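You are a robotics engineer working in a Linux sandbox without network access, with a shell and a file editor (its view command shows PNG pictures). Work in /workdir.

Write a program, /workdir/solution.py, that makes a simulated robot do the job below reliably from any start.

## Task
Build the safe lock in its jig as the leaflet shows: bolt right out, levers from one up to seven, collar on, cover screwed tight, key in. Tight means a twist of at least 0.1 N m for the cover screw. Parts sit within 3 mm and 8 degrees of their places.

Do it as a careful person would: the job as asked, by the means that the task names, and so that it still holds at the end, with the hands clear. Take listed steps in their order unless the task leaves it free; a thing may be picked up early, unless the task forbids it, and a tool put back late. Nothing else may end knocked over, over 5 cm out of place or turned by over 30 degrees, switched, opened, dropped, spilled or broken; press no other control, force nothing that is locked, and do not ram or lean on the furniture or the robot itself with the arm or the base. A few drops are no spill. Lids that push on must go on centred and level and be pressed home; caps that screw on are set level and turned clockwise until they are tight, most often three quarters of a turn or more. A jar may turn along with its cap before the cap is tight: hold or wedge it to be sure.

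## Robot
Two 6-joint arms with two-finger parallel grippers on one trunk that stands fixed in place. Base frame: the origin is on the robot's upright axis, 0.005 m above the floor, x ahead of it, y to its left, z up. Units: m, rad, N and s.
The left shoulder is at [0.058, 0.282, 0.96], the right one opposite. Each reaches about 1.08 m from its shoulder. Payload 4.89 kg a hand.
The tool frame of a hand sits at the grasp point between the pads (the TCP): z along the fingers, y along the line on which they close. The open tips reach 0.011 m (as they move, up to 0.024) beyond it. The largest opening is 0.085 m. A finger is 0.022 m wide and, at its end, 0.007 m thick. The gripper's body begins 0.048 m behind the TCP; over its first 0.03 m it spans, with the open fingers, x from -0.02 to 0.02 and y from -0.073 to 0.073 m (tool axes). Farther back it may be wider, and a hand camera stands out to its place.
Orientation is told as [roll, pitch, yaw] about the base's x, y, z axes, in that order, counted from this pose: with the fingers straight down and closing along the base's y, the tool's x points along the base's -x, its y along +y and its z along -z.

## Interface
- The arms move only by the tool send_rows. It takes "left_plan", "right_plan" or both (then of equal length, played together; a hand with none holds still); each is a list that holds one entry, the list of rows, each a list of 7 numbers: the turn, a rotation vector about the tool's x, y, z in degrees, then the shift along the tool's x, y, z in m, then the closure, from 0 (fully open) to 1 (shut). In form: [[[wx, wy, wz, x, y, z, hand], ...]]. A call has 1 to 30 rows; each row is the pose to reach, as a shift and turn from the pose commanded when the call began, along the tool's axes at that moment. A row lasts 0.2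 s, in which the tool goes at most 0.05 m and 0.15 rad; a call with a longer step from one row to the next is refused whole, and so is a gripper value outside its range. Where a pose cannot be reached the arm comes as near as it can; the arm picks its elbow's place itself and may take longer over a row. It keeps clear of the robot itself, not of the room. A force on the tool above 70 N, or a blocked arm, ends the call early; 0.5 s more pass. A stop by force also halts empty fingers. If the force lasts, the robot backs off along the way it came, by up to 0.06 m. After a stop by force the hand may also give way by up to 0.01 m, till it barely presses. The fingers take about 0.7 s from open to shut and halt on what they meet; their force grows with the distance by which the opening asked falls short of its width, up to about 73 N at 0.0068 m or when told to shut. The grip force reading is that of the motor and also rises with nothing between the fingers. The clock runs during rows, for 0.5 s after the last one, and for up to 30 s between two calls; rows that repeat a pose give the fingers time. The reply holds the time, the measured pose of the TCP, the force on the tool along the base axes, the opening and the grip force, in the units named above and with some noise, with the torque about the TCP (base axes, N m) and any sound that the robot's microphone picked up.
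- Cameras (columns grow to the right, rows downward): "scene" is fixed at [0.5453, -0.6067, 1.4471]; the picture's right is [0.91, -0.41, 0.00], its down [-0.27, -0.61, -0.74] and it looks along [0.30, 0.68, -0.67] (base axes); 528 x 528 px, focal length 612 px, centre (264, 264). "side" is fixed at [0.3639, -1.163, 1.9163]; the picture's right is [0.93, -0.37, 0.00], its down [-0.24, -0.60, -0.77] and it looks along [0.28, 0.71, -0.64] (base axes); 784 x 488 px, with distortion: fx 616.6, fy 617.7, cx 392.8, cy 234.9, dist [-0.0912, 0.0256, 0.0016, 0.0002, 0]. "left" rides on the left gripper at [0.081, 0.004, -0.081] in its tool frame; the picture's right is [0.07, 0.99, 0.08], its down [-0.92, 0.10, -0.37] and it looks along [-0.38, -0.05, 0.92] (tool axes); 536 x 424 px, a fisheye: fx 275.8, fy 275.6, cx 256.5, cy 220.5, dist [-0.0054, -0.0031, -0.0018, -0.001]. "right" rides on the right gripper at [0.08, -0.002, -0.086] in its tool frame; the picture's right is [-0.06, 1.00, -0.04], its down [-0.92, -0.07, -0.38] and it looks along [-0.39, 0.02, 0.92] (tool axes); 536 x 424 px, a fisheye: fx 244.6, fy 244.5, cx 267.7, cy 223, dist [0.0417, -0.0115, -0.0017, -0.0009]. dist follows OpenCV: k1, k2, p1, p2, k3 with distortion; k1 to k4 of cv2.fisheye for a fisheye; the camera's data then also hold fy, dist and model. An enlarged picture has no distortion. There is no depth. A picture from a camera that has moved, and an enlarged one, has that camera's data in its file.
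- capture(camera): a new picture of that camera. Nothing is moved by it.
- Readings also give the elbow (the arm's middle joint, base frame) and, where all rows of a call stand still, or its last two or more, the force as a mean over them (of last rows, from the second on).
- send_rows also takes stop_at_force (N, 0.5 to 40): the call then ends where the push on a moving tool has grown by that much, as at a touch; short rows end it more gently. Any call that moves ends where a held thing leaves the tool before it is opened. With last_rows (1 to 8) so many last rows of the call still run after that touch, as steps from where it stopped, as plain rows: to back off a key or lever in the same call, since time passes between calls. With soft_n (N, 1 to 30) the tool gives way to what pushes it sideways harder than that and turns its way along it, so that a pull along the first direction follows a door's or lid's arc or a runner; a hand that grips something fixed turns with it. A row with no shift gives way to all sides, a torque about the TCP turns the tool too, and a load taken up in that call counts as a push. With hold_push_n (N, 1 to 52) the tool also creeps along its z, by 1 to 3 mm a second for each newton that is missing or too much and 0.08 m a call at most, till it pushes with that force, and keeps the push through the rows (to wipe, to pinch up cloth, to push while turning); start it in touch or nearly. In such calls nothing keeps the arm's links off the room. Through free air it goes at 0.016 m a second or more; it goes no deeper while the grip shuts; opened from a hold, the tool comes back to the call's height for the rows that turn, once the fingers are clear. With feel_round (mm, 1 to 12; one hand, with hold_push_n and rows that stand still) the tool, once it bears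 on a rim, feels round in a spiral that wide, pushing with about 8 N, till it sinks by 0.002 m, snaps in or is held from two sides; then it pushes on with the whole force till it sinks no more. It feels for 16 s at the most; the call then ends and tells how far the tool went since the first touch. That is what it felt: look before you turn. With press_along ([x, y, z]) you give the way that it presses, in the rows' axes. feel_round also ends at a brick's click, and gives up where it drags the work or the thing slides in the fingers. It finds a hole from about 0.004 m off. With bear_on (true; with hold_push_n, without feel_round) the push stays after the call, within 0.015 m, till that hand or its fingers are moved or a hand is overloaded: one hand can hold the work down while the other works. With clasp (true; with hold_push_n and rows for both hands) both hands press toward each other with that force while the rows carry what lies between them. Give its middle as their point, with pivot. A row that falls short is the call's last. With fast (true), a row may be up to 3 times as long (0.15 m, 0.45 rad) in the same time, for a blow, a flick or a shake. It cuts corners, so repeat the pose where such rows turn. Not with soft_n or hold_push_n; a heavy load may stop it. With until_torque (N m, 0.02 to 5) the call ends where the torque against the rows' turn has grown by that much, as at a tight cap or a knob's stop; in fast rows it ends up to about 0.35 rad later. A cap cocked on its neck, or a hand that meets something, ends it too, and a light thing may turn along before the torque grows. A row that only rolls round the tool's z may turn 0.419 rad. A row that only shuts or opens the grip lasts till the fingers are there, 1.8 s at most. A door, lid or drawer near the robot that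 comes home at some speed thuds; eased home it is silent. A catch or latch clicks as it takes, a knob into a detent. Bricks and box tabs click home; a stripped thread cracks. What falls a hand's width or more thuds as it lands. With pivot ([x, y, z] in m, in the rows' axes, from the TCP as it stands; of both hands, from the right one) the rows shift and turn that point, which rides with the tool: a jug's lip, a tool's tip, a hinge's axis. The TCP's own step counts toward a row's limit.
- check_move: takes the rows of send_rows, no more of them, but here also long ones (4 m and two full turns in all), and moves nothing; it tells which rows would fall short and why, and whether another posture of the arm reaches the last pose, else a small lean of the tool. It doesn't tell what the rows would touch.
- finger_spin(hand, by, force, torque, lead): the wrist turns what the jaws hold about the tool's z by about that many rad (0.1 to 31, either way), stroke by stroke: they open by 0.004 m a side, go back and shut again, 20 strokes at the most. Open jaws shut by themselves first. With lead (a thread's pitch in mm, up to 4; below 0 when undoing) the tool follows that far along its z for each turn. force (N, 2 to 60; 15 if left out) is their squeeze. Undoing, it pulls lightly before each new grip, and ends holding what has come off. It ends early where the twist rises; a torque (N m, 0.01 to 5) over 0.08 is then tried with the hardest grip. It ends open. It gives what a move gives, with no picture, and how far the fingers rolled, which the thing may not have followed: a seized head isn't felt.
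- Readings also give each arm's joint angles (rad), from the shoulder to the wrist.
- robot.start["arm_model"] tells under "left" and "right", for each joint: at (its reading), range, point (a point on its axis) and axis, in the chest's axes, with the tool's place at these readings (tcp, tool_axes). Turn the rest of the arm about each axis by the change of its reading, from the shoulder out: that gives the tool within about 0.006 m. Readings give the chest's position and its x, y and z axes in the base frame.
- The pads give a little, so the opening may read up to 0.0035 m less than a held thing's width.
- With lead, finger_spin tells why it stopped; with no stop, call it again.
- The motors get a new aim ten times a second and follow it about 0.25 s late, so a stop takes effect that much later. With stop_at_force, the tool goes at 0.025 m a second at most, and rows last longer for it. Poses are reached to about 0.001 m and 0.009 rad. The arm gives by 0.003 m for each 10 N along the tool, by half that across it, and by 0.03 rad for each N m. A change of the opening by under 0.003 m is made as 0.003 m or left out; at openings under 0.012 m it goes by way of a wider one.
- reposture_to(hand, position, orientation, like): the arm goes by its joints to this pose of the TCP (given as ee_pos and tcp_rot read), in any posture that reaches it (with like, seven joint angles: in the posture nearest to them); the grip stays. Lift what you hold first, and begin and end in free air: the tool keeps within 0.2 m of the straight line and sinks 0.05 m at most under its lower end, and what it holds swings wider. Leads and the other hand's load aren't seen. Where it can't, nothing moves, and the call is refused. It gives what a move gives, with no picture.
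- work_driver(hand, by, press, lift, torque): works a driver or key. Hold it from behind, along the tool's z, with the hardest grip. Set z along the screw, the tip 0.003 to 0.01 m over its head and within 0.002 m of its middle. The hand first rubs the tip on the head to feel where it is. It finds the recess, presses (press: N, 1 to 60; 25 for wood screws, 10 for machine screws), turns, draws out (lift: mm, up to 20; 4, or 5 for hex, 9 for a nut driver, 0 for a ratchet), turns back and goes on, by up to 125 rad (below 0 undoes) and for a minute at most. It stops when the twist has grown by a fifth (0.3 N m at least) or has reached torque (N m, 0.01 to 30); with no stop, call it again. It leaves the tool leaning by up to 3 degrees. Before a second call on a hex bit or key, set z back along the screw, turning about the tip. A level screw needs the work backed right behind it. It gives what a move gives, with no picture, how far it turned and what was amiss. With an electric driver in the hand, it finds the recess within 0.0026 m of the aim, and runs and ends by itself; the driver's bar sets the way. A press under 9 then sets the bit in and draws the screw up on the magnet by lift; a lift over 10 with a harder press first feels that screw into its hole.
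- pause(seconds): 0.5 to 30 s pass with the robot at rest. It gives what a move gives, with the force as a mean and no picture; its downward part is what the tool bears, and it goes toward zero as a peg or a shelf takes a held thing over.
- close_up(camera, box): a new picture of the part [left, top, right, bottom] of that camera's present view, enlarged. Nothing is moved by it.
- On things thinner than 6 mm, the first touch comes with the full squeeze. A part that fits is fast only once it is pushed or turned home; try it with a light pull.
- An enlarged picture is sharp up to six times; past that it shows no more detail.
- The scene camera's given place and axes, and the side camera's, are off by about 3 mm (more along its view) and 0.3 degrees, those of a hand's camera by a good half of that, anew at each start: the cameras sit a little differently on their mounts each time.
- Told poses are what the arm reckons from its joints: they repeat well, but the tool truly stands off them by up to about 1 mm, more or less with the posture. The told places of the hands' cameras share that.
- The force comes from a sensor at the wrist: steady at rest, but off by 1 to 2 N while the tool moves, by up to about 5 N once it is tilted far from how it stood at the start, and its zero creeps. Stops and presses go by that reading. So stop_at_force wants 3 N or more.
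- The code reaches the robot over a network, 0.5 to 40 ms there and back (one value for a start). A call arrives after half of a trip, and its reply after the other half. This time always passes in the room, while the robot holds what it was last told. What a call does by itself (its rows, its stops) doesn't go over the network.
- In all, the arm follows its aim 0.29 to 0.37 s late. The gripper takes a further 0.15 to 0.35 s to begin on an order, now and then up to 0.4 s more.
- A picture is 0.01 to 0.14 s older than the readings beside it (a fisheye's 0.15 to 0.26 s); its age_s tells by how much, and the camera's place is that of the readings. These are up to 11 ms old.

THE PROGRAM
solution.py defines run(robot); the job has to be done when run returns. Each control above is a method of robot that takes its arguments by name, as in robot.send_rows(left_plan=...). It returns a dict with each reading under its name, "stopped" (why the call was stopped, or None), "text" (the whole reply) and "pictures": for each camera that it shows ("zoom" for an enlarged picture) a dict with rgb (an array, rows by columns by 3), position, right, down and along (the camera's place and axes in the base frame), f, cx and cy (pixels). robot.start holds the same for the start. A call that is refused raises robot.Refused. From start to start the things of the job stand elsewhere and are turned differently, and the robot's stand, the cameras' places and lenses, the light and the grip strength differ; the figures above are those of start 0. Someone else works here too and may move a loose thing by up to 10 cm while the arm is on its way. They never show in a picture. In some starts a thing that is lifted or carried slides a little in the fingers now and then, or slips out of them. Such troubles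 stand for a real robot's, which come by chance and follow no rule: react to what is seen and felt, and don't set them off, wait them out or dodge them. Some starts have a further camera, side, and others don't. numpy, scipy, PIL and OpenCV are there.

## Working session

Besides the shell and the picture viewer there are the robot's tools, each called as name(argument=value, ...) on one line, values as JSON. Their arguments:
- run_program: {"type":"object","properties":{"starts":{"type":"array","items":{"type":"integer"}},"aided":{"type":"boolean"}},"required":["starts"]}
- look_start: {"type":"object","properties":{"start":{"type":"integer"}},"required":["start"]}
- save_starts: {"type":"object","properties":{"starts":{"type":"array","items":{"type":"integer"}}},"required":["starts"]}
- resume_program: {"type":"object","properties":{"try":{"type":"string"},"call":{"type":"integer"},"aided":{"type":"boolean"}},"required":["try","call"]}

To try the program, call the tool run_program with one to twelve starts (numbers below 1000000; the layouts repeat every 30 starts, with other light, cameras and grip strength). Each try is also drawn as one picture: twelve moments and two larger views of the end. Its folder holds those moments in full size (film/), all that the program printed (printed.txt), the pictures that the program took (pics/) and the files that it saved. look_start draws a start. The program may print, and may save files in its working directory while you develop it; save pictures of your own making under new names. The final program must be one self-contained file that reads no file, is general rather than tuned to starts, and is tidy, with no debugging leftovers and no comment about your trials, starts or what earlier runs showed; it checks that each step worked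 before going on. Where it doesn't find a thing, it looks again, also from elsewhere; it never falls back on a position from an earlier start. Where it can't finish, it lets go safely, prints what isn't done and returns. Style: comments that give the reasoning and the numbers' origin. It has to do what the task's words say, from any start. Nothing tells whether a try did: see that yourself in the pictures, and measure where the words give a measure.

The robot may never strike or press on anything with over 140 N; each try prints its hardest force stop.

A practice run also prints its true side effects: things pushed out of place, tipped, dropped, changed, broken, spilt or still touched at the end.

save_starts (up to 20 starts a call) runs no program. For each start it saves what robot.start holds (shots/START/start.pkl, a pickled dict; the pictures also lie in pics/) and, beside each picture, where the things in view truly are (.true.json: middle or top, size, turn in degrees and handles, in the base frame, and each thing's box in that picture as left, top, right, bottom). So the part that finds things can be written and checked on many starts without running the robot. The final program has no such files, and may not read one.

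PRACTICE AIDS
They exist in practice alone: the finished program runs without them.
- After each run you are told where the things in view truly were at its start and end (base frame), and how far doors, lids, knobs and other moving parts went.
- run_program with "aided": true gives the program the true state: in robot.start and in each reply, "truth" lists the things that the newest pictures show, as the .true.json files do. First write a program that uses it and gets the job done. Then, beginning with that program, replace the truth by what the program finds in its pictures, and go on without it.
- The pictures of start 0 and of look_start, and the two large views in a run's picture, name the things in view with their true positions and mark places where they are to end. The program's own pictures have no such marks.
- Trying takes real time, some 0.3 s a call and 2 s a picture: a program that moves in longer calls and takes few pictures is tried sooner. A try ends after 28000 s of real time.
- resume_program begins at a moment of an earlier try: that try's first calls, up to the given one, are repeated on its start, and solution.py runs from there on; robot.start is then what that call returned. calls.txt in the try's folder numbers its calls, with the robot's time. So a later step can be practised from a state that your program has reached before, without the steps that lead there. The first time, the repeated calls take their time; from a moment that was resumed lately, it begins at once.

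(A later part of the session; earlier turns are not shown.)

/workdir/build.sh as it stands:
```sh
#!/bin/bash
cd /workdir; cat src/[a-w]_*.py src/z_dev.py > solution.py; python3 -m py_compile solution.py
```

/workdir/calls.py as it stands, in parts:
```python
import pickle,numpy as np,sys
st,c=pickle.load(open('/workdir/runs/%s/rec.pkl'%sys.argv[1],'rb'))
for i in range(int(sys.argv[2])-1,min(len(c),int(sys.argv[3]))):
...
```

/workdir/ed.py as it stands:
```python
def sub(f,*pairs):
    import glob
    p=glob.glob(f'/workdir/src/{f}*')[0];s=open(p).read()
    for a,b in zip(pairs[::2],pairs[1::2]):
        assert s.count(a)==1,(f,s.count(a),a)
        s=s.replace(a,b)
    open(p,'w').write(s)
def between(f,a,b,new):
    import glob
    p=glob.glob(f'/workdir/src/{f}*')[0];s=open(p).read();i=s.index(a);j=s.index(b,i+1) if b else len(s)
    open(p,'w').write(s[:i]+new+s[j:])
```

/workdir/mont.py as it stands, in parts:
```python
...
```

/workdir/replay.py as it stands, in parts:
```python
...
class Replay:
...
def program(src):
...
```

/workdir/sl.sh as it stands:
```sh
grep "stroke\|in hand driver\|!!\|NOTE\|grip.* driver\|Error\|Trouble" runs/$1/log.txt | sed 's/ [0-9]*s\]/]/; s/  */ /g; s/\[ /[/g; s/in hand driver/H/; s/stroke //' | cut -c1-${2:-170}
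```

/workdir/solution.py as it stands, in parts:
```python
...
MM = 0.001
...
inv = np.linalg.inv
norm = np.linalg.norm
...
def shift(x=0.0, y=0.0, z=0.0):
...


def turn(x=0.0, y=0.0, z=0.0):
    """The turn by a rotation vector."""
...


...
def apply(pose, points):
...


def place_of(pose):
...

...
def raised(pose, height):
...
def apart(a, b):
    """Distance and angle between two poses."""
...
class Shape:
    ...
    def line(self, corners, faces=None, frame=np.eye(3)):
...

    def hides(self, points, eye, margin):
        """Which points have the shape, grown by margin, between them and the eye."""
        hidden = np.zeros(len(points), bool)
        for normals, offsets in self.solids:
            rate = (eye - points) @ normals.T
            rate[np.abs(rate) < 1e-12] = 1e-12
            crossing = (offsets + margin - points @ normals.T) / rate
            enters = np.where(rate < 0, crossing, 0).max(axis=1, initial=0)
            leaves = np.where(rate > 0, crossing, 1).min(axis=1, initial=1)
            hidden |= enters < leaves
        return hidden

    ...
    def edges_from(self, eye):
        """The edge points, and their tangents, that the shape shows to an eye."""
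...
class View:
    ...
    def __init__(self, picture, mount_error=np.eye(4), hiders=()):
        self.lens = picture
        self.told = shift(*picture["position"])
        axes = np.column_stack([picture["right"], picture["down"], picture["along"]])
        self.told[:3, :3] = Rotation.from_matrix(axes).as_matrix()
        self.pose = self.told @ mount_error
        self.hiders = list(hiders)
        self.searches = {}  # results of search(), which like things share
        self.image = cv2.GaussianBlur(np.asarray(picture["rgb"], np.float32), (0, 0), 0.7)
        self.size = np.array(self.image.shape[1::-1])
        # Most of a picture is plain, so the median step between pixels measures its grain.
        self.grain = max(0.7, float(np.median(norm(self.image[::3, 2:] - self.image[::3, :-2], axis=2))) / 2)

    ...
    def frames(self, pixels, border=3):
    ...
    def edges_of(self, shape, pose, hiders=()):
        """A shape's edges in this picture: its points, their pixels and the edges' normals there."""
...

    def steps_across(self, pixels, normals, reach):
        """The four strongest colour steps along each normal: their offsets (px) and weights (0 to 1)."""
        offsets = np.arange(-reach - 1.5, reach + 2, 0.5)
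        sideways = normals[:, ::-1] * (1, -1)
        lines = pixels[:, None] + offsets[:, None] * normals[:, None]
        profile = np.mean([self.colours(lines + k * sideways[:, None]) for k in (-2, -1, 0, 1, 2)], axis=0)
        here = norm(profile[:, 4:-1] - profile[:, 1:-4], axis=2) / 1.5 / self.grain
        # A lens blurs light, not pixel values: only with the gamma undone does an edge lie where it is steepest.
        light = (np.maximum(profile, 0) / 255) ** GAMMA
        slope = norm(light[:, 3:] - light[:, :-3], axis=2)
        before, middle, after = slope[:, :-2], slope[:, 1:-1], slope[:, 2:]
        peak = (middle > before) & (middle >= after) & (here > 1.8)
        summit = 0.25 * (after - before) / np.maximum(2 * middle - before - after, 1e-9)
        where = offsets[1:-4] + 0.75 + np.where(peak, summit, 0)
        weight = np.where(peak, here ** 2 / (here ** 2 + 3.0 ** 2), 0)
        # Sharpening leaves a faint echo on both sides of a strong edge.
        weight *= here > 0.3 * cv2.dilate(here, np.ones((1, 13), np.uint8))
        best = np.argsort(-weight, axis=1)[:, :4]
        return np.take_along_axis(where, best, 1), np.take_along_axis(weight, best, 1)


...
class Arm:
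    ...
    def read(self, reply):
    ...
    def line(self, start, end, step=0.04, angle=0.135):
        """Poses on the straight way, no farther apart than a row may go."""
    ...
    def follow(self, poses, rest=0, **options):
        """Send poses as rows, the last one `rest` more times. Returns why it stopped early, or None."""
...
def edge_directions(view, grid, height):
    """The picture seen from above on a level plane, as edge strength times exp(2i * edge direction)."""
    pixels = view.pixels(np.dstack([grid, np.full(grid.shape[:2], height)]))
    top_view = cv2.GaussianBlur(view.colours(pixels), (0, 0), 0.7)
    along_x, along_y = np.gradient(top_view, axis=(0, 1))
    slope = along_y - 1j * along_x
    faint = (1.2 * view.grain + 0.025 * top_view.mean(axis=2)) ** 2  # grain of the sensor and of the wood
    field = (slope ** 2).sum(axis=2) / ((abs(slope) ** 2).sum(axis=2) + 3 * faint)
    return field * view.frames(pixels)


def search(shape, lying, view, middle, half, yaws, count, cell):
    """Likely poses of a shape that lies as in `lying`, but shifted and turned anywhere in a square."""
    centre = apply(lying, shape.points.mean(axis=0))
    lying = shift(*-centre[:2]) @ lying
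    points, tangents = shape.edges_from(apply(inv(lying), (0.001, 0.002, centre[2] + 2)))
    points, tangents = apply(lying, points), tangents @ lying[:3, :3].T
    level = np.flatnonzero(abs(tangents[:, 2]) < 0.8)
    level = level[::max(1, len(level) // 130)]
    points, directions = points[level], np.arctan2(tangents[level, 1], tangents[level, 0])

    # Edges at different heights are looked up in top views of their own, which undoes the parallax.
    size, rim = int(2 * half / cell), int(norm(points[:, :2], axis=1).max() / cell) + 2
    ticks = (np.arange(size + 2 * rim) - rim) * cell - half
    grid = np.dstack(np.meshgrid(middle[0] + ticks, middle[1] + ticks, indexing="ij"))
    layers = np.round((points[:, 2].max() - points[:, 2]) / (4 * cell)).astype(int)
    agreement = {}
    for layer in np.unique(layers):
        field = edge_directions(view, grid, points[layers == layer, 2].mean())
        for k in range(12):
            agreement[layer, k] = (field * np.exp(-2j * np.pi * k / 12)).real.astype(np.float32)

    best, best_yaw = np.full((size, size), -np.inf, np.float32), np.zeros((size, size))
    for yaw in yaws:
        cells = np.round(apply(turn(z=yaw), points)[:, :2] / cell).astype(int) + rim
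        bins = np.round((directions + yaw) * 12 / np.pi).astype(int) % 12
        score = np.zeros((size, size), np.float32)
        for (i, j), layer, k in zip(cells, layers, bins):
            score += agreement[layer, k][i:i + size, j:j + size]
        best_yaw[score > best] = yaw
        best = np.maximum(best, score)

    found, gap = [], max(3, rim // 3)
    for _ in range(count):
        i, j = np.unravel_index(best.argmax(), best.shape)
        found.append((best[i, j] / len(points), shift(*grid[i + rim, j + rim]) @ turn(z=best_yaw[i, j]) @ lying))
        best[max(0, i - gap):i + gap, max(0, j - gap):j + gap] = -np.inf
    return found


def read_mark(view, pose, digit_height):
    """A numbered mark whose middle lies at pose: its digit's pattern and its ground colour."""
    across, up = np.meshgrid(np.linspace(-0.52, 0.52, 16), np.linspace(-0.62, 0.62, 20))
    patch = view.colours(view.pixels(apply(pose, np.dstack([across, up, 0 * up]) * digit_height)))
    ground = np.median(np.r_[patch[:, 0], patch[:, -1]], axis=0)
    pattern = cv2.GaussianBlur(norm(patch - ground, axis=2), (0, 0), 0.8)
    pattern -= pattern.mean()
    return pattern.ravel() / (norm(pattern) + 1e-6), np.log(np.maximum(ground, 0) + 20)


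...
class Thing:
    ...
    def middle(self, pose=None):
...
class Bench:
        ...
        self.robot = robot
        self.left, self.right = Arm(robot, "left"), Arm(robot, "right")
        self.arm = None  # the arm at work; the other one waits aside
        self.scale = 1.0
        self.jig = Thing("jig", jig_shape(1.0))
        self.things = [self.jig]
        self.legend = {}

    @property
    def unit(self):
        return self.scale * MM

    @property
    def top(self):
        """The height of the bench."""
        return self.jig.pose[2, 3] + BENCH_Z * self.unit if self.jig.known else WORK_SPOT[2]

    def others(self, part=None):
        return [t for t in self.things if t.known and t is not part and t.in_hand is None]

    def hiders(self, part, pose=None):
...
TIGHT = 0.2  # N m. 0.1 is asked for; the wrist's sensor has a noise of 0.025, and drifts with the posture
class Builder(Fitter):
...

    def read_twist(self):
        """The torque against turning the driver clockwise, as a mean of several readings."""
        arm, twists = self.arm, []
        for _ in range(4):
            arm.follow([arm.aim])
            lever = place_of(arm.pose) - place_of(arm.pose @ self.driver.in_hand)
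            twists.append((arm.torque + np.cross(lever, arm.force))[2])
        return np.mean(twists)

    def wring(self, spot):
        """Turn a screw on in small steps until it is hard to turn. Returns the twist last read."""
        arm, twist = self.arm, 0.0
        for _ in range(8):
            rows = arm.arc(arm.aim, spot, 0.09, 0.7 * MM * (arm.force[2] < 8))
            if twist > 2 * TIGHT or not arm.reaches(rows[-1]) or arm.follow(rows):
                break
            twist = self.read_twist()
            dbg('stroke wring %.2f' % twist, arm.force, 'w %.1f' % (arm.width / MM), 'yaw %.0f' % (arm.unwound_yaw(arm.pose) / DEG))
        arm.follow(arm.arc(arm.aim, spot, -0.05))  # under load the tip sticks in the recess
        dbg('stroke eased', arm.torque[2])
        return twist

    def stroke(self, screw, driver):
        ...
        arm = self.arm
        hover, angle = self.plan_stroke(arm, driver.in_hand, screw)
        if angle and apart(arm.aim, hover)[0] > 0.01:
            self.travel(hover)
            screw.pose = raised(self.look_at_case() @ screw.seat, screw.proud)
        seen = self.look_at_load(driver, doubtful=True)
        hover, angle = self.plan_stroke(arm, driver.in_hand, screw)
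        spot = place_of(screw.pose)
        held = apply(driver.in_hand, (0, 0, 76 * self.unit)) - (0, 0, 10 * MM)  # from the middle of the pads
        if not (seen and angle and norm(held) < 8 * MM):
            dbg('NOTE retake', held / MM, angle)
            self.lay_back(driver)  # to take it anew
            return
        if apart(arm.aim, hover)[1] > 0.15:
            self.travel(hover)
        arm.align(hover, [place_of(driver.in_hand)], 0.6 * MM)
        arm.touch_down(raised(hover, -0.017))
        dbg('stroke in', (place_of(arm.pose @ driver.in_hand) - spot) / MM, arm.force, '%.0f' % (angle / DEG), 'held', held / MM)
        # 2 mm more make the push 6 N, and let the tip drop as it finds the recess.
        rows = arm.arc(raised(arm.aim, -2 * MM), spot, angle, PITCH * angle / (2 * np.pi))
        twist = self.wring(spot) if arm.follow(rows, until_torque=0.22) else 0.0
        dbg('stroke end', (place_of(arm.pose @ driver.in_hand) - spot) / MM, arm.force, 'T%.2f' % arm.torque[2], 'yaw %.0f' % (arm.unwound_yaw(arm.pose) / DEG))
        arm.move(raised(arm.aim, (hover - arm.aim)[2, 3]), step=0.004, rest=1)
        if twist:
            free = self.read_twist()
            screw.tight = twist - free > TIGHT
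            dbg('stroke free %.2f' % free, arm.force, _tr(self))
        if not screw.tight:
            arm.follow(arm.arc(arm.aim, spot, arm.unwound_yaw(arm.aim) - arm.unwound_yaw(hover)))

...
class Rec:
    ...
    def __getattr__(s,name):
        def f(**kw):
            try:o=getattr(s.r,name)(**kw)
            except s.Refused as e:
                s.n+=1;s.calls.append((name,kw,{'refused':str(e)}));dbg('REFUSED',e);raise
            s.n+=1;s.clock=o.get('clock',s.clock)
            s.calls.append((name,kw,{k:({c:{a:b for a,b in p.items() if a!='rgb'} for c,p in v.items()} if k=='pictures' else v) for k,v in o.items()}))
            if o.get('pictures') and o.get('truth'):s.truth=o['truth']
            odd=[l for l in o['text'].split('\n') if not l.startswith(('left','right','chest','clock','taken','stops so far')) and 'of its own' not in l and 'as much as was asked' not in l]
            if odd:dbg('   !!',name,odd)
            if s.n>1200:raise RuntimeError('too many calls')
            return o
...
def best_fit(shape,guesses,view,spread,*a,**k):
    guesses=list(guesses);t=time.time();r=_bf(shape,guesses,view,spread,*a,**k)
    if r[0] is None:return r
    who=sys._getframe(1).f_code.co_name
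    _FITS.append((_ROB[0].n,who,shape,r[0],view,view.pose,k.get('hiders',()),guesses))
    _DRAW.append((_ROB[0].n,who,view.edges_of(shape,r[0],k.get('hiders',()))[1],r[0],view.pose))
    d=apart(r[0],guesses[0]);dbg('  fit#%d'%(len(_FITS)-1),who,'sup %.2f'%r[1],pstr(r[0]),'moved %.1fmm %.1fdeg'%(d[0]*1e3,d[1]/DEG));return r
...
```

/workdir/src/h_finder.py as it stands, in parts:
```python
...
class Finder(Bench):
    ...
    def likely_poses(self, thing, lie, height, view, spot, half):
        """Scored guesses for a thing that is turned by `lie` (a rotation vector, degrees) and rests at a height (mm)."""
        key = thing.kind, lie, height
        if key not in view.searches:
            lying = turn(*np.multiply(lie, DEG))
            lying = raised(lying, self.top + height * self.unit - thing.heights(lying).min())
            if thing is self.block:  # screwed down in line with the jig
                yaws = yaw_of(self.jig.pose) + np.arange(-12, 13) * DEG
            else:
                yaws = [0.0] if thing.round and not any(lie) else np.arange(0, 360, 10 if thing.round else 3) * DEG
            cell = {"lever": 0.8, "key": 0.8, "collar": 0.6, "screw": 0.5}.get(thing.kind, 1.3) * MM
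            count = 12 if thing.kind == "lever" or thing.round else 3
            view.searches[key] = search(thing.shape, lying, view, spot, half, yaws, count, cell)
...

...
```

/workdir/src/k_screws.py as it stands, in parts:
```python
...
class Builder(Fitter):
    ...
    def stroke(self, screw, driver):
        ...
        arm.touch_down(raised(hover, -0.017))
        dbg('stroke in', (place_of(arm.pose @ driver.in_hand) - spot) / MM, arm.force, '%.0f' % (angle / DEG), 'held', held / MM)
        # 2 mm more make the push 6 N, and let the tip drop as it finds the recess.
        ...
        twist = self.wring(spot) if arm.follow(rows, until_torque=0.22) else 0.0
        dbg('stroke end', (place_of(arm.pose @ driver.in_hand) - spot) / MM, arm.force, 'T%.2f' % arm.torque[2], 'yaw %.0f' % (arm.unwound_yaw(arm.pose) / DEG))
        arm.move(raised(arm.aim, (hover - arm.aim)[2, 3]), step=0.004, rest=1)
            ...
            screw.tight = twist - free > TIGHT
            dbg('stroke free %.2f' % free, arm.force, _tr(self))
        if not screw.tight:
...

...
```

run_program(starts=[2,3,5,13,18,12], aided=true)

```text
start 2: the program ran to its end; ended at 1446 s after 786 calls; force stops 0; side effects: none; picture: runs/027_start2/film.png
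truly, at the start (base frame, m): red marked lever middle [0.774, 0.35, 0.751], turned -98.0 degrees; white marked lever middle [0.819, 0.433, 0.751], turned -85.0 degrees; green marked lever middle [0.765, 0.424, 0.751], turned -91.0 degrees; yellow marked lever middle [0.715, 0.416, 0.751], turned -80.0 degrees; blue marked lever middle [0.878, 0.438, 0.751], turned -86.0 degrees; orange marked lever middle [0.823, 0.334, 0.751], turned -82.0 degrees; black marked lever middle [0.718, 0.324, 0.751], turned -85.0 degrees; lever collar middle [0.886, 0.338, 0.752], turned -85.0 degrees; lock bolt middle [0.725, -0.045, 0.744], turned -68.0 degrees; lock cover middle [0.847, -0.086, 0.739], turned 96.0 degrees; safe key middle [0.941, -0.026, 0.782], turned -85.0 degrees; cover screw middle [0.941, -0.069, 0.76], turned -85.0 degrees; cover screw middle [0.944, -0.112, 0.76], turned -85.0 degrees
truly, at the end (base frame, m): red marked lever middle [0.854, 0.149, 0.752], turned -85.0 degrees; white marked lever middle [0.852, 0.15, 0.754], turned -85.0 degrees; green marked lever middle [0.855, 0.15, 0.756], turned -86.0 degrees; yellow marked lever middle [0.853, 0.15, 0.759], turned -85.0 degrees; blue marked lever middle [0.855, 0.149, 0.761], turned -85.0 degrees; orange marked lever middle [0.853, 0.149, 0.763], turned -85.0 degrees; black marked lever middle [0.854, 0.149, 0.766], turned -85.0 degrees; lever collar middle [0.853, 0.174, 0.769], turned -156.0 degrees; lock bolt middle [0.858, 0.124, 0.759], turned -85.0 degrees; lock cover middle [0.849, 0.139, 0.78], turned -85.0 degrees; safe key middle [0.828, 0.138, 0.791], turned -85.0 degrees; cover screw middle [0.815, 0.185, 0.771], turned 93.0 degrees; cover screw middle [0.882, 0.094, 0.771], turned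 142.0 degrees; stubby screwdriver middle [0.83, -0.258, 0.748], turned -10.0 degrees

start 3: the program ran to its end; ended at 1219 s after 683 calls; force stops 0; side effects: none; picture: runs/027_start3/film.png
truly, at the start (base frame, m): red marked lever middle [0.797, 0.21, 0.76], turned -88.0 degrees; white marked lever middle [0.736, 0.31, 0.76], turned 83.0 degrees; green marked lever middle [0.852, 0.216, 0.76], turned -91.0 degrees; yellow marked lever middle [0.795, 0.316, 0.76], turned 93.0 degrees; blue marked lever middle [0.909, 0.288, 0.76], turned -90.0 degrees; orange marked lever middle [0.855, 0.291, 0.76], turned -91.0 degrees; black marked lever middle [0.739, 0.208, 0.76], turned -86.0 degrees; lever collar middle [0.911, 0.213, 0.761], turned -88.0 degrees; lock bolt middle [0.664, -0.215, 0.753], turned -82.0 degrees; lock cover middle [0.757, -0.185, 0.749], turned -67.0 degrees; safe key middle [0.945, -0.151, 0.792], turned -88.0 degrees; cover screw middle [0.943, -0.196, 0.77], turned -88.0 degrees; cover screw middle [0.944, -0.241, 0.77], turned -88.0 degrees
truly, at the end (base frame, m): red marked lever middle [0.869, 0.027, 0.761], turned -89.0 degrees; white marked lever middle [0.868, 0.027, 0.764], turned -88.0 degrees; green marked lever middle [0.87, 0.027, 0.766], turned -88.0 degrees; yellow marked lever middle [0.868, 0.027, 0.768], turned -88.0 degrees; blue marked lever middle [0.869, 0.027, 0.771], turned -88.0 degrees; orange marked lever middle [0.868, 0.027, 0.773], turned -89.0 degrees; black marked lever middle [0.869, 0.027, 0.776], turned -89.0 degrees; lever collar middle [0.87, 0.052, 0.779], turned -28.0 degrees; lock bolt middle [0.871, 0.001, 0.769], turned -88.0 degrees; lock cover middle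 [0.862, 0.016, 0.79], turned -88.0 degrees; safe key middle [0.842, 0.017, 0.802], turned -88.0 degrees; cover screw middle [0.831, 0.066, 0.781], turned -5.0 degrees; cover screw middle [0.894, -0.032, 0.781], turned -152.0 degrees; stubby screwdriver middle [0.78, -0.362, 0.758], turned -66.0 degrees

start 5: the program ran to its end; ended at 469 s after 223 calls; force stops 0; side effects: none; picture: runs/027_start5/film.png
truly, at the start (base frame, m): red marked lever middle [0.869, 0.086, 0.754], turned -74.0 degrees; white marked lever middle [0.924, 0.174, 0.754], turned -100.0 degrees; green marked lever middle [0.917, 0.095, 0.754], turned -86.0 degrees; yellow marked lever middle [0.817, 0.196, 0.754], turned -95.0 degrees; blue marked lever middle [0.817, 0.113, 0.754], turned -102.0 degrees; orange marked lever middle [0.872, 0.191, 0.754], turned -95.0 degrees; black marked lever middle [0.978, 0.161, 0.754], turned -107.0 degrees; lever collar middle [0.977, 0.08, 0.754], turned -95.0 degrees; lock bolt middle [0.718, -0.306, 0.746], turned -133.0 degrees; lock cover middle [0.865, -0.319, 0.742], turned 74.0 degrees; safe key middle [0.967, -0.288, 0.783], turned -95.0 degrees; cover screw middle [0.959, -0.33, 0.762], turned -95.0 degrees; cover screw middle [0.955, -0.372, 0.762], turned -95.0 degrees
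truly, at the end (base frame, m): red marked lever middle [0.911, -0.1, 0.754], turned -96.0 degrees; white marked lever middle [0.911, -0.1, 0.756], turned -93.0 degrees; green marked lever middle [0.912, -0.1, 0.758], turned -95.0 degrees; yellow marked lever middle [0.91, -0.1, 0.761], turned -95.0 degrees; blue marked lever middle [0.912, -0.1, 0.763], turned -95.0 degrees; orange marked lever middle [0.909, -0.099, 0.765], turned -97.0 degrees; black marked lever middle [0.922, -0.099, 0.771], turned -77.0 degrees; lever collar middle [0.977, 0.08, 0.754], turned -95.0 degrees; lock bolt middle [0.911, -0.125, 0.761], turned -95.0 degrees; lock cover middle [0.865, -0.319, 0.742], turned 74.0 degrees; safe key middle [0.967, -0.288, 0.783], turned -95.0 degrees; cover screw middle [0.959, -0.33, 0.762], turned -95.0 degrees; cover screw middle [0.955, -0.372, 0.762], turned -95.0 degrees; leaflet middle [1.179, -0.202, 0.859], turned -100.0 degrees; stubby screwdriver middle [0.913, -0.512, 0.75], turned -79.0 degrees
Trouble('the arm met something on its way')

start 13: the program ran to its end; ended at 1397 s after 797 calls; force stops 0; side effects: none; picture: runs/027_start13/film.png
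truly, at the start (base frame, m): red marked lever middle [0.826, 0.12, 0.767], turned -91.0 degrees; white marked lever middle [0.89, 0.218, 0.767], turned -92.0 degrees; green marked lever middle [0.828, 0.209, 0.767], turned -96.0 degrees; yellow marked lever middle [0.776, 0.219, 0.767], turned -92.0 degrees; blue marked lever middle [0.886, 0.134, 0.767], turned 84.0 degrees; orange marked lever middle [0.938, 0.201, 0.767], turned 81.0 degrees; black marked lever middle [0.77, 0.143, 0.767], turned -93.0 degrees; lever collar middle [0.94, 0.118, 0.768], turned -91.0 degrees; lock bolt middle [0.733, -0.133, 0.76], turned -102.0 degrees; lock cover middle [0.838, -0.27, 0.755], turned -73.0 degrees; safe key middle [0.956, -0.248, 0.799], turned -91.0 degrees; cover screw middle [0.952, -0.292, 0.777], turned -91.0 degrees; cover screw middle [0.951, -0.337, 0.777], turned -91.0 degrees; stubby screwdriver middle [0.916, -0.386, 0.764], turned -6.0 degrees
truly, at the end (base frame, m): red marked lever middle [0.888, -0.066, 0.768], turned -91.0 degrees; white marked lever middle [0.887, -0.066, 0.77], turned -91.0 degrees; green marked lever middle [0.889, -0.066, 0.773], turned -91.0 degrees; yellow marked lever middle [0.886, -0.066, 0.775], turned -94.0 degrees; blue marked lever middle [0.888, -0.066, 0.778], turned -92.0 degrees; orange marked lever middle [0.887, -0.066, 0.78], turned -91.0 degrees; black marked lever middle [0.889, -0.066, 0.783], turned -90.0 degrees; lever collar middle [0.89, -0.04, 0.786], turned -9.0 degrees; lock bolt middle [0.889, -0.093, 0.776], turned -91.0 degrees; lock cover middle [0.882, -0.076, 0.797], turned -91.0 degrees; safe key middle [0.862, -0.075, 0.809], turned -91.0 degrees; cover screw middle [0.853, -0.025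, 0.788], turned -1.0 degrees; cover screw middle [0.911, -0.126, 0.788], turned -29.0 degrees; stubby screwdriver middle [0.915, -0.392, 0.764], turned -8.0 degrees

start 18: the program ran to its end; ended at 1401 s after 788 calls; force stops 0; side effects: none; picture: runs/027_start18/film.png
truly, at the start (base frame, m): red marked lever middle [0.766, 0.274, 0.767], turned -95.0 degrees; white marked lever middle [0.82, 0.37, 0.767], turned -97.0 degrees; green marked lever middle [0.712, 0.266, 0.767], turned -67.0 degrees; yellow marked lever middle [0.768, 0.371, 0.767], turned -89.0 degrees; blue marked lever middle [0.713, 0.367, 0.767], turned -88.0 degrees; orange marked lever middle [0.828, 0.271, 0.767], turned 91.0 degrees; black marked lever middle [0.882, 0.364, 0.767], turned 87.0 degrees; lever collar middle [0.884, 0.272, 0.768], turned -89.0 degrees; lock bolt middle [0.649, -0.212, 0.76], turned 102.0 degrees; lock cover middle [0.765, -0.123, 0.755], turned -103.0 degrees; safe key middle [0.914, -0.094, 0.798], turned -89.0 degrees; cover screw middle [0.91, -0.138, 0.776], turned -89.0 degrees; cover screw middle [0.91, -0.182, 0.776], turned -89.0 degrees
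truly, at the end (base frame, m): red marked lever middle [0.839, 0.086, 0.768], turned -89.0 degrees; white marked lever middle [0.838, 0.087, 0.77], turned -89.0 degrees; green marked lever middle [0.84, 0.087, 0.772], turned -89.0 degrees; yellow marked lever middle [0.838, 0.086, 0.775], turned -89.0 degrees; blue marked lever middle [0.84, 0.087, 0.777], turned -89.0 degrees; orange marked lever middle [0.838, 0.087, 0.78], turned -89.0 degrees; black marked lever middle [0.839, 0.086, 0.782], turned -89.0 degrees; lever collar middle [0.84, 0.111, 0.785], turned 77.0 degrees; lock bolt middle [0.84, 0.06, 0.776], turned -89.0 degrees; lock cover middle [0.832, 0.077, 0.796], turned -89.0 degrees; safe key middle [0.813, 0.076, 0.808], turned -90.0 degrees; cover screw middle [0.802, 0.125, 0.787], turned 150.0 degrees; cover screw middle [0.863, 0.027, 0.787], turned 80.0 degrees

start 12: the program ran to its end; ended at 1648 s after 1201 calls; force stops 0; side effects: lever driver is still touched; picture: runs/027_start12/film.png
truly, at the start (base frame, m): red marked lever middle [0.853, 0.28, 0.761], turned -96.0 degrees; white marked lever middle [0.849, 0.199, 0.761], turned -105.0 degrees; green marked lever middle [0.795, 0.283, 0.761], turned 93.0 degrees; yellow marked lever middle [0.9, 0.288, 0.761], turned 98.0 degrees; blue marked lever middle [0.737, 0.286, 0.761], turned 87.0 degrees; orange marked lever middle [0.737, 0.196, 0.761], turned 87.0 degrees; black marked lever middle [0.793, 0.185, 0.761], turned -96.0 degrees; lever collar middle [0.9, 0.181, 0.762], turned -92.0 degrees; lock bolt middle [0.641, -0.307, 0.753], turned 59.0 degrees; lock cover middle [0.776, -0.28, 0.749], turned -180.0 degrees; safe key middle [0.913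, -0.186, 0.792], turned -92.0 degrees; cover screw middle [0.906, -0.23, 0.77], turned -92.0 degrees; cover screw middle [0.905, -0.274, 0.77], turned -92.0 degrees; stubby screwdriver middle [0.871, -0.424, 0.758], turned 63.0 degrees
truly, at the end (base frame, m): red marked lever middle [0.846, -0.003, 0.761], turned -92.0 degrees; white marked lever middle [0.845, -0.003, 0.763], turned -92.0 degrees; green marked lever middle [0.847, -0.003, 0.766], turned -92.0 degrees; yellow marked lever middle [0.845, -0.003, 0.768], turned -92.0 degrees; blue marked lever middle [0.847, -0.003, 0.771], turned -92.0 degrees; orange marked lever middle [0.845, -0.003, 0.773], turned -92.0 degrees; black marked lever middle [0.846, -0.003, 0.776], turned -92.0 degrees; lever collar middle [0.848, 0.022, 0.779], turned -33.0 degrees; lock bolt middle [0.846, -0.028, 0.769], turned -92.0 degrees; lock cover middle [0.839, -0.013, 0.79], turned -92.0 degrees; safe key middle [0.913, -0.186, 0.792], turned -92.0 degrees; cover screw middle [0.811, 0.037, 0.781], turned -82.0 degrees; cover screw middle [0.867, -0.062, 0.784], turned 174.0 degrees; stubby screwdriver middle [0.867, -0.066, 0.837], turned -99.0 degrees; leaflet middle [1.123, -0.15, 0.877], turned -104.0 degrees
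RuntimeError('too many calls')
```

```bash
cd /workdir; cat > st.py <<'E'
"""python3 st.py RUNGLOB: compact stroke log (tip depth in>end)"""
import sys,glob,re
for r in sorted(glob.glob('/workdir/runs/'+sys.argv[1])):
    o=[];n=0;held=''
    for l in open(r+'/log.txt'):
        f=lambda s:[float(x) for x in re.findall(r'-?\d+\.?\d*',s)];v=f(l.split(']',1)[-1])
        if 'stroke in' in l:a=v[2];n+=1;held='%.0f,%.0f'%(v[-3],v[-1]);ang=v[6]
        elif 'stroke end' in l and len(sys.argv)>2:o.append('%.1f>%.1f'%(-a,-v[2]))
        elif 'wring' in l:o.append('w%.2f'%v[0])
        elif 'eased' in l:o.append('e%.2f'%v[0])
        elif 'stroke free' in l:o.append('free%.2f Fz%.0f n=%dx%d held(%s)|'%(v[0],v[3],n,ang,held));n=0
        elif 'NOTE' in l and ('retake' in l or 'driver' in l):o.append('<'+re.sub(' +',' ',l.strip())+'>')
    print(r.split('/')[-1],*o)
E
python3 st.py '027*' | cut -c1-600; python3 st.py 027_start12 v; sed -n '/===== lever 7/,$p' runs/027_start5/log.txt | grep -v "touch z" | cut -c1-230 | sed 's/  */ /g' | head -50
```

```text
027_start12 w0.14 w0.09 w0.06 w0.09 w0.14 w0.11 w0.11 w0.12 e0.10 free0.09 Fz-0 n=3x190 held(-2,8)| <[321 533s] NOTE retake [-2.27 -0.64 8.14] 3.3161255787892263> w0.21 w0.14 w0.20 w0.20 w0.15 w0.17 w0.16 w0.07 e0.13 free0.14 Fz-1 n=4x100 held(0,4)| w0.17 w0.13 w0.10 w0.12 w0.21 w0.12 w0.16 w0.16 e0.15 free0.14 Fz-1 n=1x100 held(0,4)| w0.15 w0.12 w0.13 w0.11 w0.15 w0.17 w0.23 w0.19 e0.08 free0.08 Fz-1 n=5x100 held(1,4)| w0.17 w0.09 w0.14 w0.18 w0.18 w0.19 w0.14 w0.17 e0.12 free0.16 Fz-1 n=4x100 held(1,4)| w0.12 w0.09 w0.13 w0.17 w0.13 w0.18 w0.14 w0.11 e0.09 free0.14 Fz-0 n=5x100 held(1,4)| w0
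027_start13 w0.34 w0.32 w0.35 w0.41 e0.18 free0.13 Fz-0 n=22x100 held(-1,6)| w0.22 w0.21 w0.21 w0.23 w0.22 w0.26 w0.18 w0.12 e0.12 free0.16 Fz1 n=14x100 held(-1,6)| w0.22 w0.19 w0.16 w0.15 w0.13 w0.13 w0.17 w0.14 e0.06 free0.17 Fz0 n=6x100 held(-1,6)| w0.12 w0.17 w0.20 w0.25 w0.34 w0.26 w0.37 w0.37 e0.07 free0.08 Fz-0 n=2x100 held(-0,6)| <[779 1363s] NOTE astray driver True 6.3s err [ 1.1 0. -2.9] yaw -86/-8 tilt 83/0>
027_start18 w0.31 w0.39 w0.41 e-0.04 free-0.07 Fz-1 n=26x100 held(-1,6)| w0.38 w0.42 e0.00 free0.04 Fz-2 n=28x100 held(1,7)|
027_start2 w0.25 w0.44 e-0.02 free-0.05 Fz-2 n=22x100 held(-1,7)| w0.03 w0.35 w0.38 w0.49 e-0.01 free-0.01 Fz-2 n=23x100 held(-3,-2)|
027_start3 w0.28 w0.39 w0.49 e0.13 free0.06 Fz-1 n=24x100 held(-0,6)| w0.26 w0.42 e0.04 free0.13 Fz-1 n=24x100 held(0,7)|
027_start5
027_start12 -16.3>-15.0 -14.2>-13.9 w0.14 w0.09 w0.06 w0.09 w0.14 w0.11 w0.11 w0.12 e0.10 -13.8>-13.5 free0.09 Fz-0 n=3x190 held(-2,8)| <[321 533s] NOTE retake [-2.27 -0.64 8.14] 3.3161255787892263> -15.1>-13.8 -14.6>-13.9 -14.6>-13.7 w0.21 w0.14 w0.20 w0.20 w0.15 w0.17 w0.16 w0.07 e0.13 -13.1>-12.8 free0.14 Fz-1 n=4x100 held(0,4)| w0.17 w0.13 w0.10 w0.12 w0.21 w0.12 w0.16 w0.16 e0.15 -13.7>-12.7 free0.14 Fz-1 n=1x100 held(0,4)| -14.0>-12.5 -13.9>-12.4 -13.6>-12.0 -13.0>-11.5 w0.15 w0.12 w0.13 w0.11 w0.15 w0.17 w0.23 w0.19 e0.08 -12.8>-11.6 free0.08 Fz-1 n=5x100 held(1,4)| -12.1>-11.2 -12.1>-11.1 -10.8>-10.6 w0.17 w0.09 w0.14 w0.18 w0.18 w0.19 w0.14 w0.17 e0.12 -11.8>-10.3 free0.16 Fz-1 n=4x100 held(1,4)| -10.8>-9.8 -10.1>-9.9 -10.7>-9.6 -9.7>-9.3 w0.12 w0.09 w0.13 w0.17 w0.13 w0.18 w0.14 w0.11 e0.09 -10.8>-9.5 free0.14 Fz-0 n=5x100 held(1,4)| w0.08 w0.11 w0.11 w0.07 w0.11 w0.10 w0.18 w0.09 e0.13 -10.1>-8.9 free0.07 Fz-1 n=1x100 held(1,4)| w0.05 w0.25 w0.33 w0.39 w0.58 e0.05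 -10.1>-8.8 free0.06 Fz-2 n=1x100 held(1,4)| w0.09 w0.16 w0.12 w0.11 w0.13 w0.15 w0.12 w0.14 e0.18 -15.4>-14.6 free0.09 Fz-0 n=1x100 held(1,4)| w0.07 w0.13 w0.15 w0.18 w0.14 w0.14 w0.11 w0.10 e0.04 -15.1>-13.7 free0.09 Fz-0 n=1x100 held(0,5)| w0.16 w0.08 w0.11 w0.11 w0.14 w0.14 w0.10 w0.16 e0.09 -14.8>-13.9 free0.06 Fz-1 n=1x100 held(1,5)| -15.2>-14.3 -13.9>-14.0 w0.03 w0.10 w0.14 w0.15 w0.18 w0.13 w0.15 w0.12 e0.10 -13.8>-13.7 free0.10 Fz-1 n=3x100 held(1,3)| w0.10 w0.12 w0.05 w0.08 w0.09 w0.15 w0.10 w0.12 e0.16 -14.4>-13.2 free0.08 Fz-0 n=1x100 held(2,4)| -14.2>-13.1 -12.9>-12.5 w0.05 w0.10 w0.07 w0.11 w0.10 w0.13 w0.07 w0.06 e0.10 -14.0>-12.8 free0.11 Fz-0 n=3x100 held(1,4)| -13.4>-12.2 -11.8>-12.0
[155 272s] ===== lever 7
[155 272s] grip lever 7 left cost 20.0 {'point': array([29.65, -1.24, -6.49]), 'yaw': 3.142, 'width': 0.027, 'roll': 0.175, 'offset': -0.002, 'opening': 0.037, 'cost': 3.991}
[158 282s] fit#58 look_closely sup 0.72 (987.6 185.5 753.4 y-107.0 t2.2) moved 0.9mm 2.0deg
[161 286s] gripped lever 7 width 26.9 of 26.9 15.7 [-0.18 -0.24 0.02]
[163 288s] fit#59 look_at_load sup 0.71 (988.7 185.2 778.9 y-106.6 t1.8) moved 1.0mm 0.7deg
[163 288s] in hand lever 7 [-0.11 1.01 0.1 ] [-0.27 0.27 -0.55] w 26.9
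[163 288s] NOTE set down lever 7
[174 324s] astray lever 7 17 15 sup 0.93 (705.9 -67.3 736.2 y-87.4 t1.7)
[174 324s] fit#60 _t sup 0.88 (705.9 -67.3 736.2 y-87.4 t1.7) moved 0.0mm 0.0deg
[174 324s] NOTE astray lever 7 True 25.4s err [-0.2 0.1 1.6] yaw -87/-87 tilt 2/0
[174 324s] grip lever 7 right cost 7.0 {'point': array([29.65, -1.24, 1.2 ]), 'yaw': 3.142, 'width': 0.027, 'probe': 0.004, 'opening': 0.033, 'cost': 6.0}
[177 337s] fit#61 look_closely sup 0.89 (706.3 -67.4 736.3 y-87.3 t0.4) moved 0.4mm 2.0deg
[180 342s] gripped lever 7 width 26.9 of 26.9 18.2 [-1.3 -0.27 4.93]
[182 344s] fit#62 look_at_load sup 0.88 (704.4 -67.6 760.4 y-86.6 t0.2) moved 0.5mm 0.4deg
[182 344s] in hand lever 7 [ 0.11 0.4 -0.32] [ 0.05 -0.32 -0.27] w 26.9
[183 346s] !! send_rows ['stopped in row 12 (right hand): the held thing left the tool; the commanded pose is now the measured one']
[183 346s] NOTE slipped lever 7
[189 368s] astray lever 7 16 7 sup 0.62 (949.1 -164.7 742.9 y84.6 t158.4)
[189 368s] fit#63 _t sup 0.69 (949.1 -164.7 742.9 y84.6 t158.4) moved 0.0mm 0.0deg
[189 368s] NOTE astray lever 7 True 25.5s err [ 28.6 -41.1 -29.5] yaw 85/-77 tilt 158/46
[189 368s] grip lever 7 right cost 54.0 {'point': array([24.61, 0. , 1.19]), 'width': 0.068, 'pitch': -0.209, 'offset': 0.003, 'probe': 0.004, 'pinch': 1, 'opening': 0.08, 'cost': 8.878}
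[191 373s] fit#64 look_closely sup 0.00 (949.1 -164.7 742.9 y84.6 t158.4) moved 0.0mm 0.0deg
[197 392s] astray lever 7 11 5 sup 0.66 (909.3 -128.6 758.0 y-95.3 t166.7)
[197 392s] fit#65 _t sup 0.88 (909.3 -128.6 758.0 y-95.3 t166.7) moved 0.0mm 0.0deg
[197 392s] NOTE astray lever 7 True 23.2s err [-13.5 -54.1 -15.3] yaw -95/-77 tilt 167/46
[197 392s] grip lever 7 right cost 24.5 {'point': array([60.28, 0. , 1.19]), 'width': 0.024, 'offset': -0.003, 'probe': 0.004, 'pinch': 1, 'opening': 0.036, 'cost': 8.25}
[199 398s] fit#66 look_closely sup 0.75 (909.4 -129.9 758.4 y-95.0 t167.0) moved 1.4mm 1.3deg
[202 405s] gripped lever 7 width 29.4 of 24.5 48.1 [-1.22 0.08 3.57]
[203 407s] NOTE no hold -2.0278634689739894
[203 407s] grip lever 7 right cost 24.3 {'point': array([60.28, 0. , 1.19]), 'yaw': 3.142, 'width': 0.024, 'pitch': -0.209, 'offset': 0.003, 'probe': 0.004, 'pinch': 1, 'opening': 0.036, 'cost': 8.878}
[206 416s] fit#67 look_closely sup 0.54 (908.8 -130.0 758.2 y-93.0 t166.0) moved 0.7mm 2.2deg
[212 439s] astray lever 7 13 5 sup 0.63 (933.4 -160.0 765.4 y80.8 t173.2)
[212 439s] fit#68 _t sup 0.66 (933.4 -160.0 765.4 y80.8 t173.2) moved 0.0mm 0.0deg
[212 439s] NOTE astray lever 7 True 26.4s err [ 14. -36.8 -9.5] yaw 81/-77 tilt 173/46
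[212 439s] grip lever 7 right cost 50.8 {'point': array([24.61, 0. , 1.19]), 'width': 0.068, 'pitch': -0.419, 'offset': -0.003, 'probe': 0.004, 'pinch': 1, 'opening': 0.08, 'cost': 9.507}
[214 444s] fit#69 look_closely sup 0.33 (933.2 -158.9 765.7 y79.1 t172.5) moved 1.2mm 1.9deg
[220 464s] astray lever 7 13 3 sup 0.61 (940.2 -160.2 747.3 y84.3 t179.1)
[220 464s] fit#70 _t sup 0.00 (940.2 -160.2 747.3 y84.3 t179.1) moved 0.0mm 0.0deg
[220 464s] NOTE astray lever 7 True 25.4s err [ 19.4 -36.6 -25.2] yaw 84/-77 tilt 179/46
[220 464s] grip lever 7 right cost 52.9 {'point': array([24.61, 0. , 1.19]), 'width': 0.068, 'pitch': -0.209, 'probe': 0.004, 'pinch': 1, 'opening': 0.074, 'cost': 8.128}
[222 468s] fit#71 look_closely sup 0.00 (940.2 -160.2 747.3 y84.3 t179.1) moved 0.0mm 0.0deg
[223 469s] !! send_rows ['stopped in row 3 (right hand): the held thing left the tool; the commanded pose is now the measured one']
[223 469s] dbg('=====',part.name);_fit(self,part);_CK['after '+part.name]=_state(self)
 ~~~~^^^^^^^^^^^
 File "solution.py", line 1456, in fit
 if not self.persist(part, self.lay_back if part is self.driver else self.put_in, lambda: part.seated, 30):
 ~~~~~~~~~~~~^^^^^^^^^^^^^^^^^^^^^^^^^^^^^^^^^^^^^^^^^^^^^^^^^^^^^^^^^^^^^^^^^^^^^^^^^^^^^^^^^^^^^^
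 File "solution.py", line 1445, in persist
 self.find([part], part.middle(), 0.1)
 ~~~~~~~~~^^^^^^^^^^^^^^^^^^^^^^^^^^^^
```

```bash
cd /workdir && python3 fits.py 027_start5 v/o.png 3 460 c186 63 65 c194 c199 68
```

```text
(no output)
```

View /workdir/v/o.png

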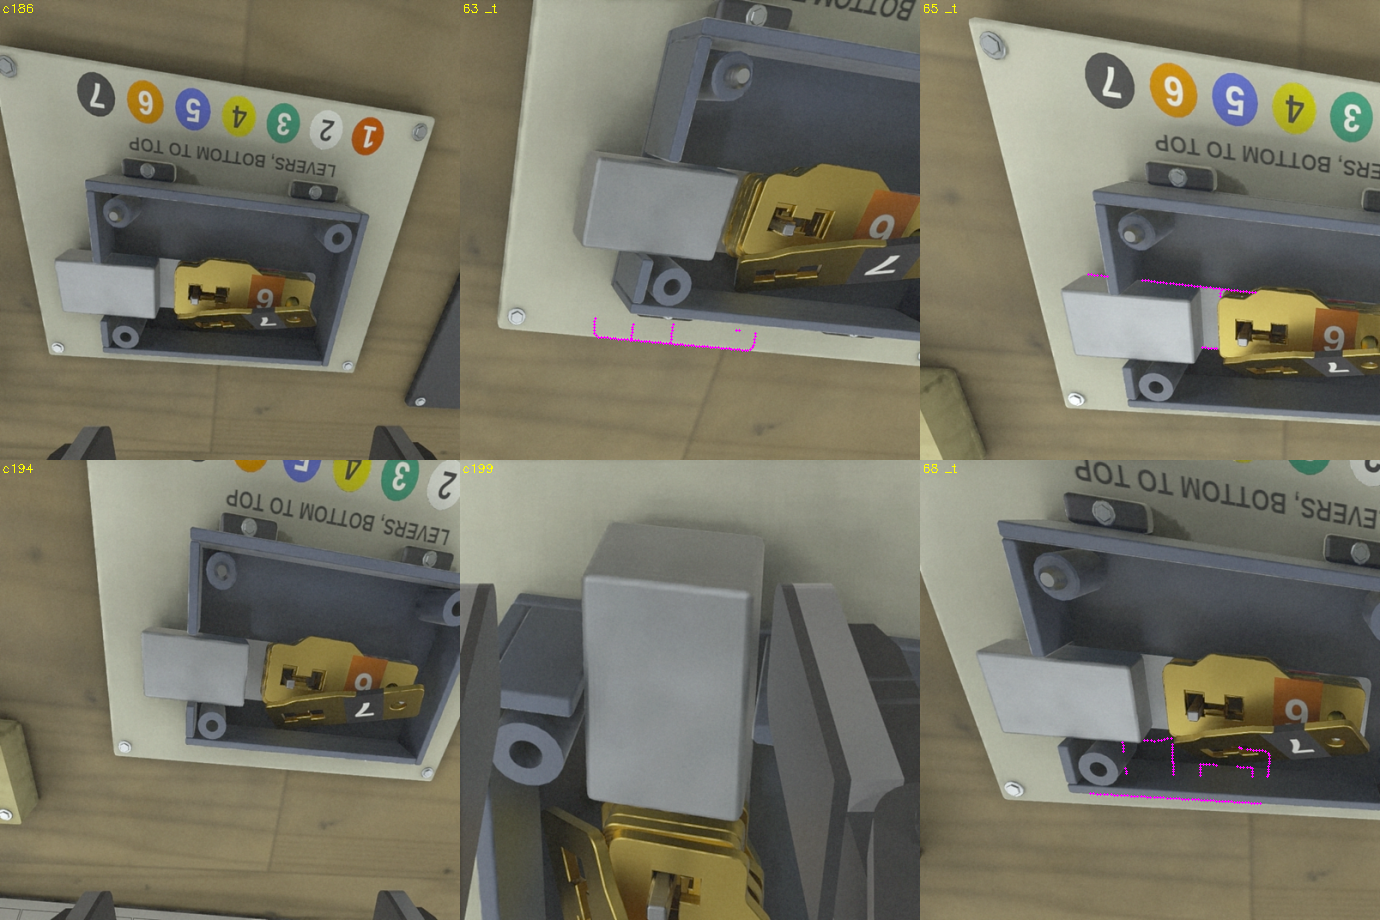

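```bash
cd /workdir
cp -r src old/src_027; python3 - <<'E'
from ed import *
# --- screws
between('k_','    def read_twist','    def wring','''    def read_twist(self):
        """The torque against turning the driver clockwise."""
        arm = self.arm
        return (arm.torque + np.cross(place_of(arm.pose) - place_of(arm.pose @ self.driver.in_hand), arm.force))[2]

''')
sub('k_','or arm.follow(rows):','or arm.follow(rows, rest=3):','until_torque=0.22','until_torque=1.6 * TIGHT','step=0.004, rest=1)','step=0.004, rest=3 if twist else 1)','(0, 0, 10 * MM)','(0, 0, 13 * MM)')
sub('z_','s.n>1200','s.n>2500','_FITS.append((_ROB[0].n,who,shape,r[0],view,view.pose,k.get(\'hiders\',()),guesses))','_FITS.append(_ROB[0].n)')
# --- search
between('f_','def search(','def read_mark','''def search(shape, lying, view, middle, half, yaws, count, cell):
    """Likely poses of a shape that lies as in `lying`, but shifted and turned anywhere in a square."""
    centre = apply(lying, shape.points.mean(axis=0))
    lying = shift(*-centre[:2]) @ lying
    points, tangents = shape.edges_from(apply(inv(lying), (0.001, 0.002, centre[2] + 2)))
    points, tangents = apply(lying, points), tangents @ lying[:3, :3].T
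    level = np.flatnonzero(abs(tangents[:, 2]) < 0.9)
    level = level[::len(level) // 160 + 1]
    points, directions = points[level], np.arctan2(tangents[level, 1], tangents[level, 0])

    # Edges at different heights are looked up in top views of their own, which undoes the parallax.
    size, rim = int(2 * half / cell), int(shape.radius / cell) + 2
    ticks = (np.arange(size + 2 * rim) - rim) * cell - half
    grid = np.dstack(np.meshgrid(middle[0] + ticks, middle[1] + ticks, indexing="ij"))
    layers = np.round(points[:, 2] / (3 * cell)).astype(int)
    agreement = view.memo.setdefault((*middle[:2], size, rim, cell), {})  # in percent, for 12 directions
    for layer in set(layers) - set(agreement):
        field = edge_directions(view, grid, 3 * cell * layer)
        agreement[layer] = [(100 * field * np.exp(-2j * np.pi * k / 12)).real.astype(np.int16) for k in range(12)]

    best, best_yaw = np.zeros((size, size), np.int16), np.zeros((size, size))
    for yaw in yaws:
        cells = np.round(apply(turn(z=yaw), points)[:, :2] / cell).astype(int) + rim
        bins = np.round((directions + yaw) * 12 / np.pi).astype(int) % 12
        score = np.zeros_like(best)
        for (i, j), layer, k in zip(cells.tolist(), layers.tolist(), bins.tolist()):
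            score += agreement[layer][k][i:i + size, j:j + size]
        best_yaw[score > best] = yaw
        best = np.maximum(best, score)

    found, gap = [], max(3, rim // 3)
    for _ in range(count):
        i, j = np.unravel_index(best.argmax(), best.shape)
        pose = shift(*grid[i + rim, j + rim]) @ turn(z=best_yaw[i, j]) @ lying
        found.append((best[i, j] / 100 / len(points), pose))
        best[max(0, i - gap):i + gap, max(0, j - gap):j + gap] = 0
    return found


''')
sub('f_','return field * view.frames(pixels)','return field * view.frames(pixels) * view.is_unexplained(pixels)')
sub('b_','''    def hides(''','''    @property
    def radius(self):
        return norm(self.points - self.points.mean(axis=0), axis=1).max()

    def hides(''')
sub('d_','self.searches = {}','self.memo = {}','''        # Most of a picture is plain''','''        self.explained = np.zeros(self.image.shape[:2], np.uint8)  # where known things have their edges
        # Most of a picture is plain''',
'''    def steps_across(''','''    def explain(self, scene):
        """Mark the edges of known (shape, pose) pairs, so that they are not taken for those of another thing."""
        self.memo.clear()
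        for shape, pose in scene:
            _, pixels, normals = self.edges_of(shape, pose, [(s, raised(p, -MM)) for s, p in scene if p is not pose])
            reach = 1.3 * MM * self.lens["f"] / apart(pose, self.pose)[0]
            for pixel, along in zip(pixels, reach * normals[:, ::-1] * (1, -1)):
                cv2.line(self.explained, *np.rint([pixel - along, pixel + along]).astype(int), 1, int(1.5 * reach) + 1)

    def is_unexplained(self, pixels):
        cells = np.clip(np.rint(pixels).astype(int), 0, self.size - 1)
        return self.explained[cells[..., 1], cells[..., 0]] == 0

    def evidence_for(self, shape, pose, hiders):
        """The share of a shape's edges that are there in the picture, and that nothing known explains."""
        _, pixels, normals = self.edges_of(shape, pose, hiders)
        if len(pixels) < 8:
            return 0.0
        offsets, weights = self.steps_across(pixels, normals, 2)
        met = np.minimum(1, 1.5 * (weights * (abs(offsets) < 1.3)).max(axis=1))
        return met @ self.is_unexplained(pixels) / len(shape.edges_from(apply(inv(pose), place_of(self.pose)))[0])

    def steps_across(''')
s=open('src/h_finder.py').read().replace('view.searches','view.memo');open('src/h_finder.py','w').write(s)
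E
./build.sh; cat > a1.py <<'E'
"""collect astray cases from recorded runs: (job state, thing, views, truth)"""
from replay import *
import copy
def cases(run,src=None):
    run=glob.glob('/workdir/runs/'+run)[0];G=program(src or run+'/solution.py');R=Replay(run);C=[]
    o=G['Finder'].spot_astray
    def sa(self,thing,view,spot,half):
        c=dict(run=run.split('/')[-1],state=copy.deepcopy(G['_state'](self)),name=thing.name,spot=spot,half=half,pics=[(view.lens,self.arm.pose,self.arm.width)],truth=G['_ROB'][0].truth,start=R.start);C.append(c);i=R.i
        o(self,thing,view,spot,half);c['found']=thing.pose if thing.known else None
        for k in range(i,R.i):
            for p in R.calls[k][2].get('pictures',{}).values():c['pics'].append((p,None,None))
    G['Finder'].spot_astray=sa;G['run'](R);return C
if __name__=='__main__':
    os.makedirs('cases',exist_ok=True)
    for c in cases(sys.argv[1]):
        n='%s_%d'%(c['run'],c['state']['n']);pickle.dump(c,open('cases/%s.pkl'%n,'wb'));print(n,c['name'],len(c['pics']))
E
nproc; for r in 027_start5 018_start2 018_start7 027_start13 018_start1 018_start12; do OMP_NUM_THREADS=1 python3 a1.py $r 2>&1 | tail -7 & done; wait
```

```text
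2
Trouble('the cover was not felt beside screw 1')
screw 1 False
screw 2 False
018_start1_190 cover 2
screw 1 True
screw 2 True
018_start7_53 bolt 2
screw 1 True
screw 2 True
018_start2_86 lever 2 2
027_start13_47 bolt 2
027_start13_158 lever 6 2
027_start13_776 driver 2
Trouble('the arm met something on its way')
027_start5_171 lever 7 2
027_start5_186 lever 7 2
027_start5_194 lever 7 2
027_start5_209 lever 7 2
027_start5_217 lever 7 2
```

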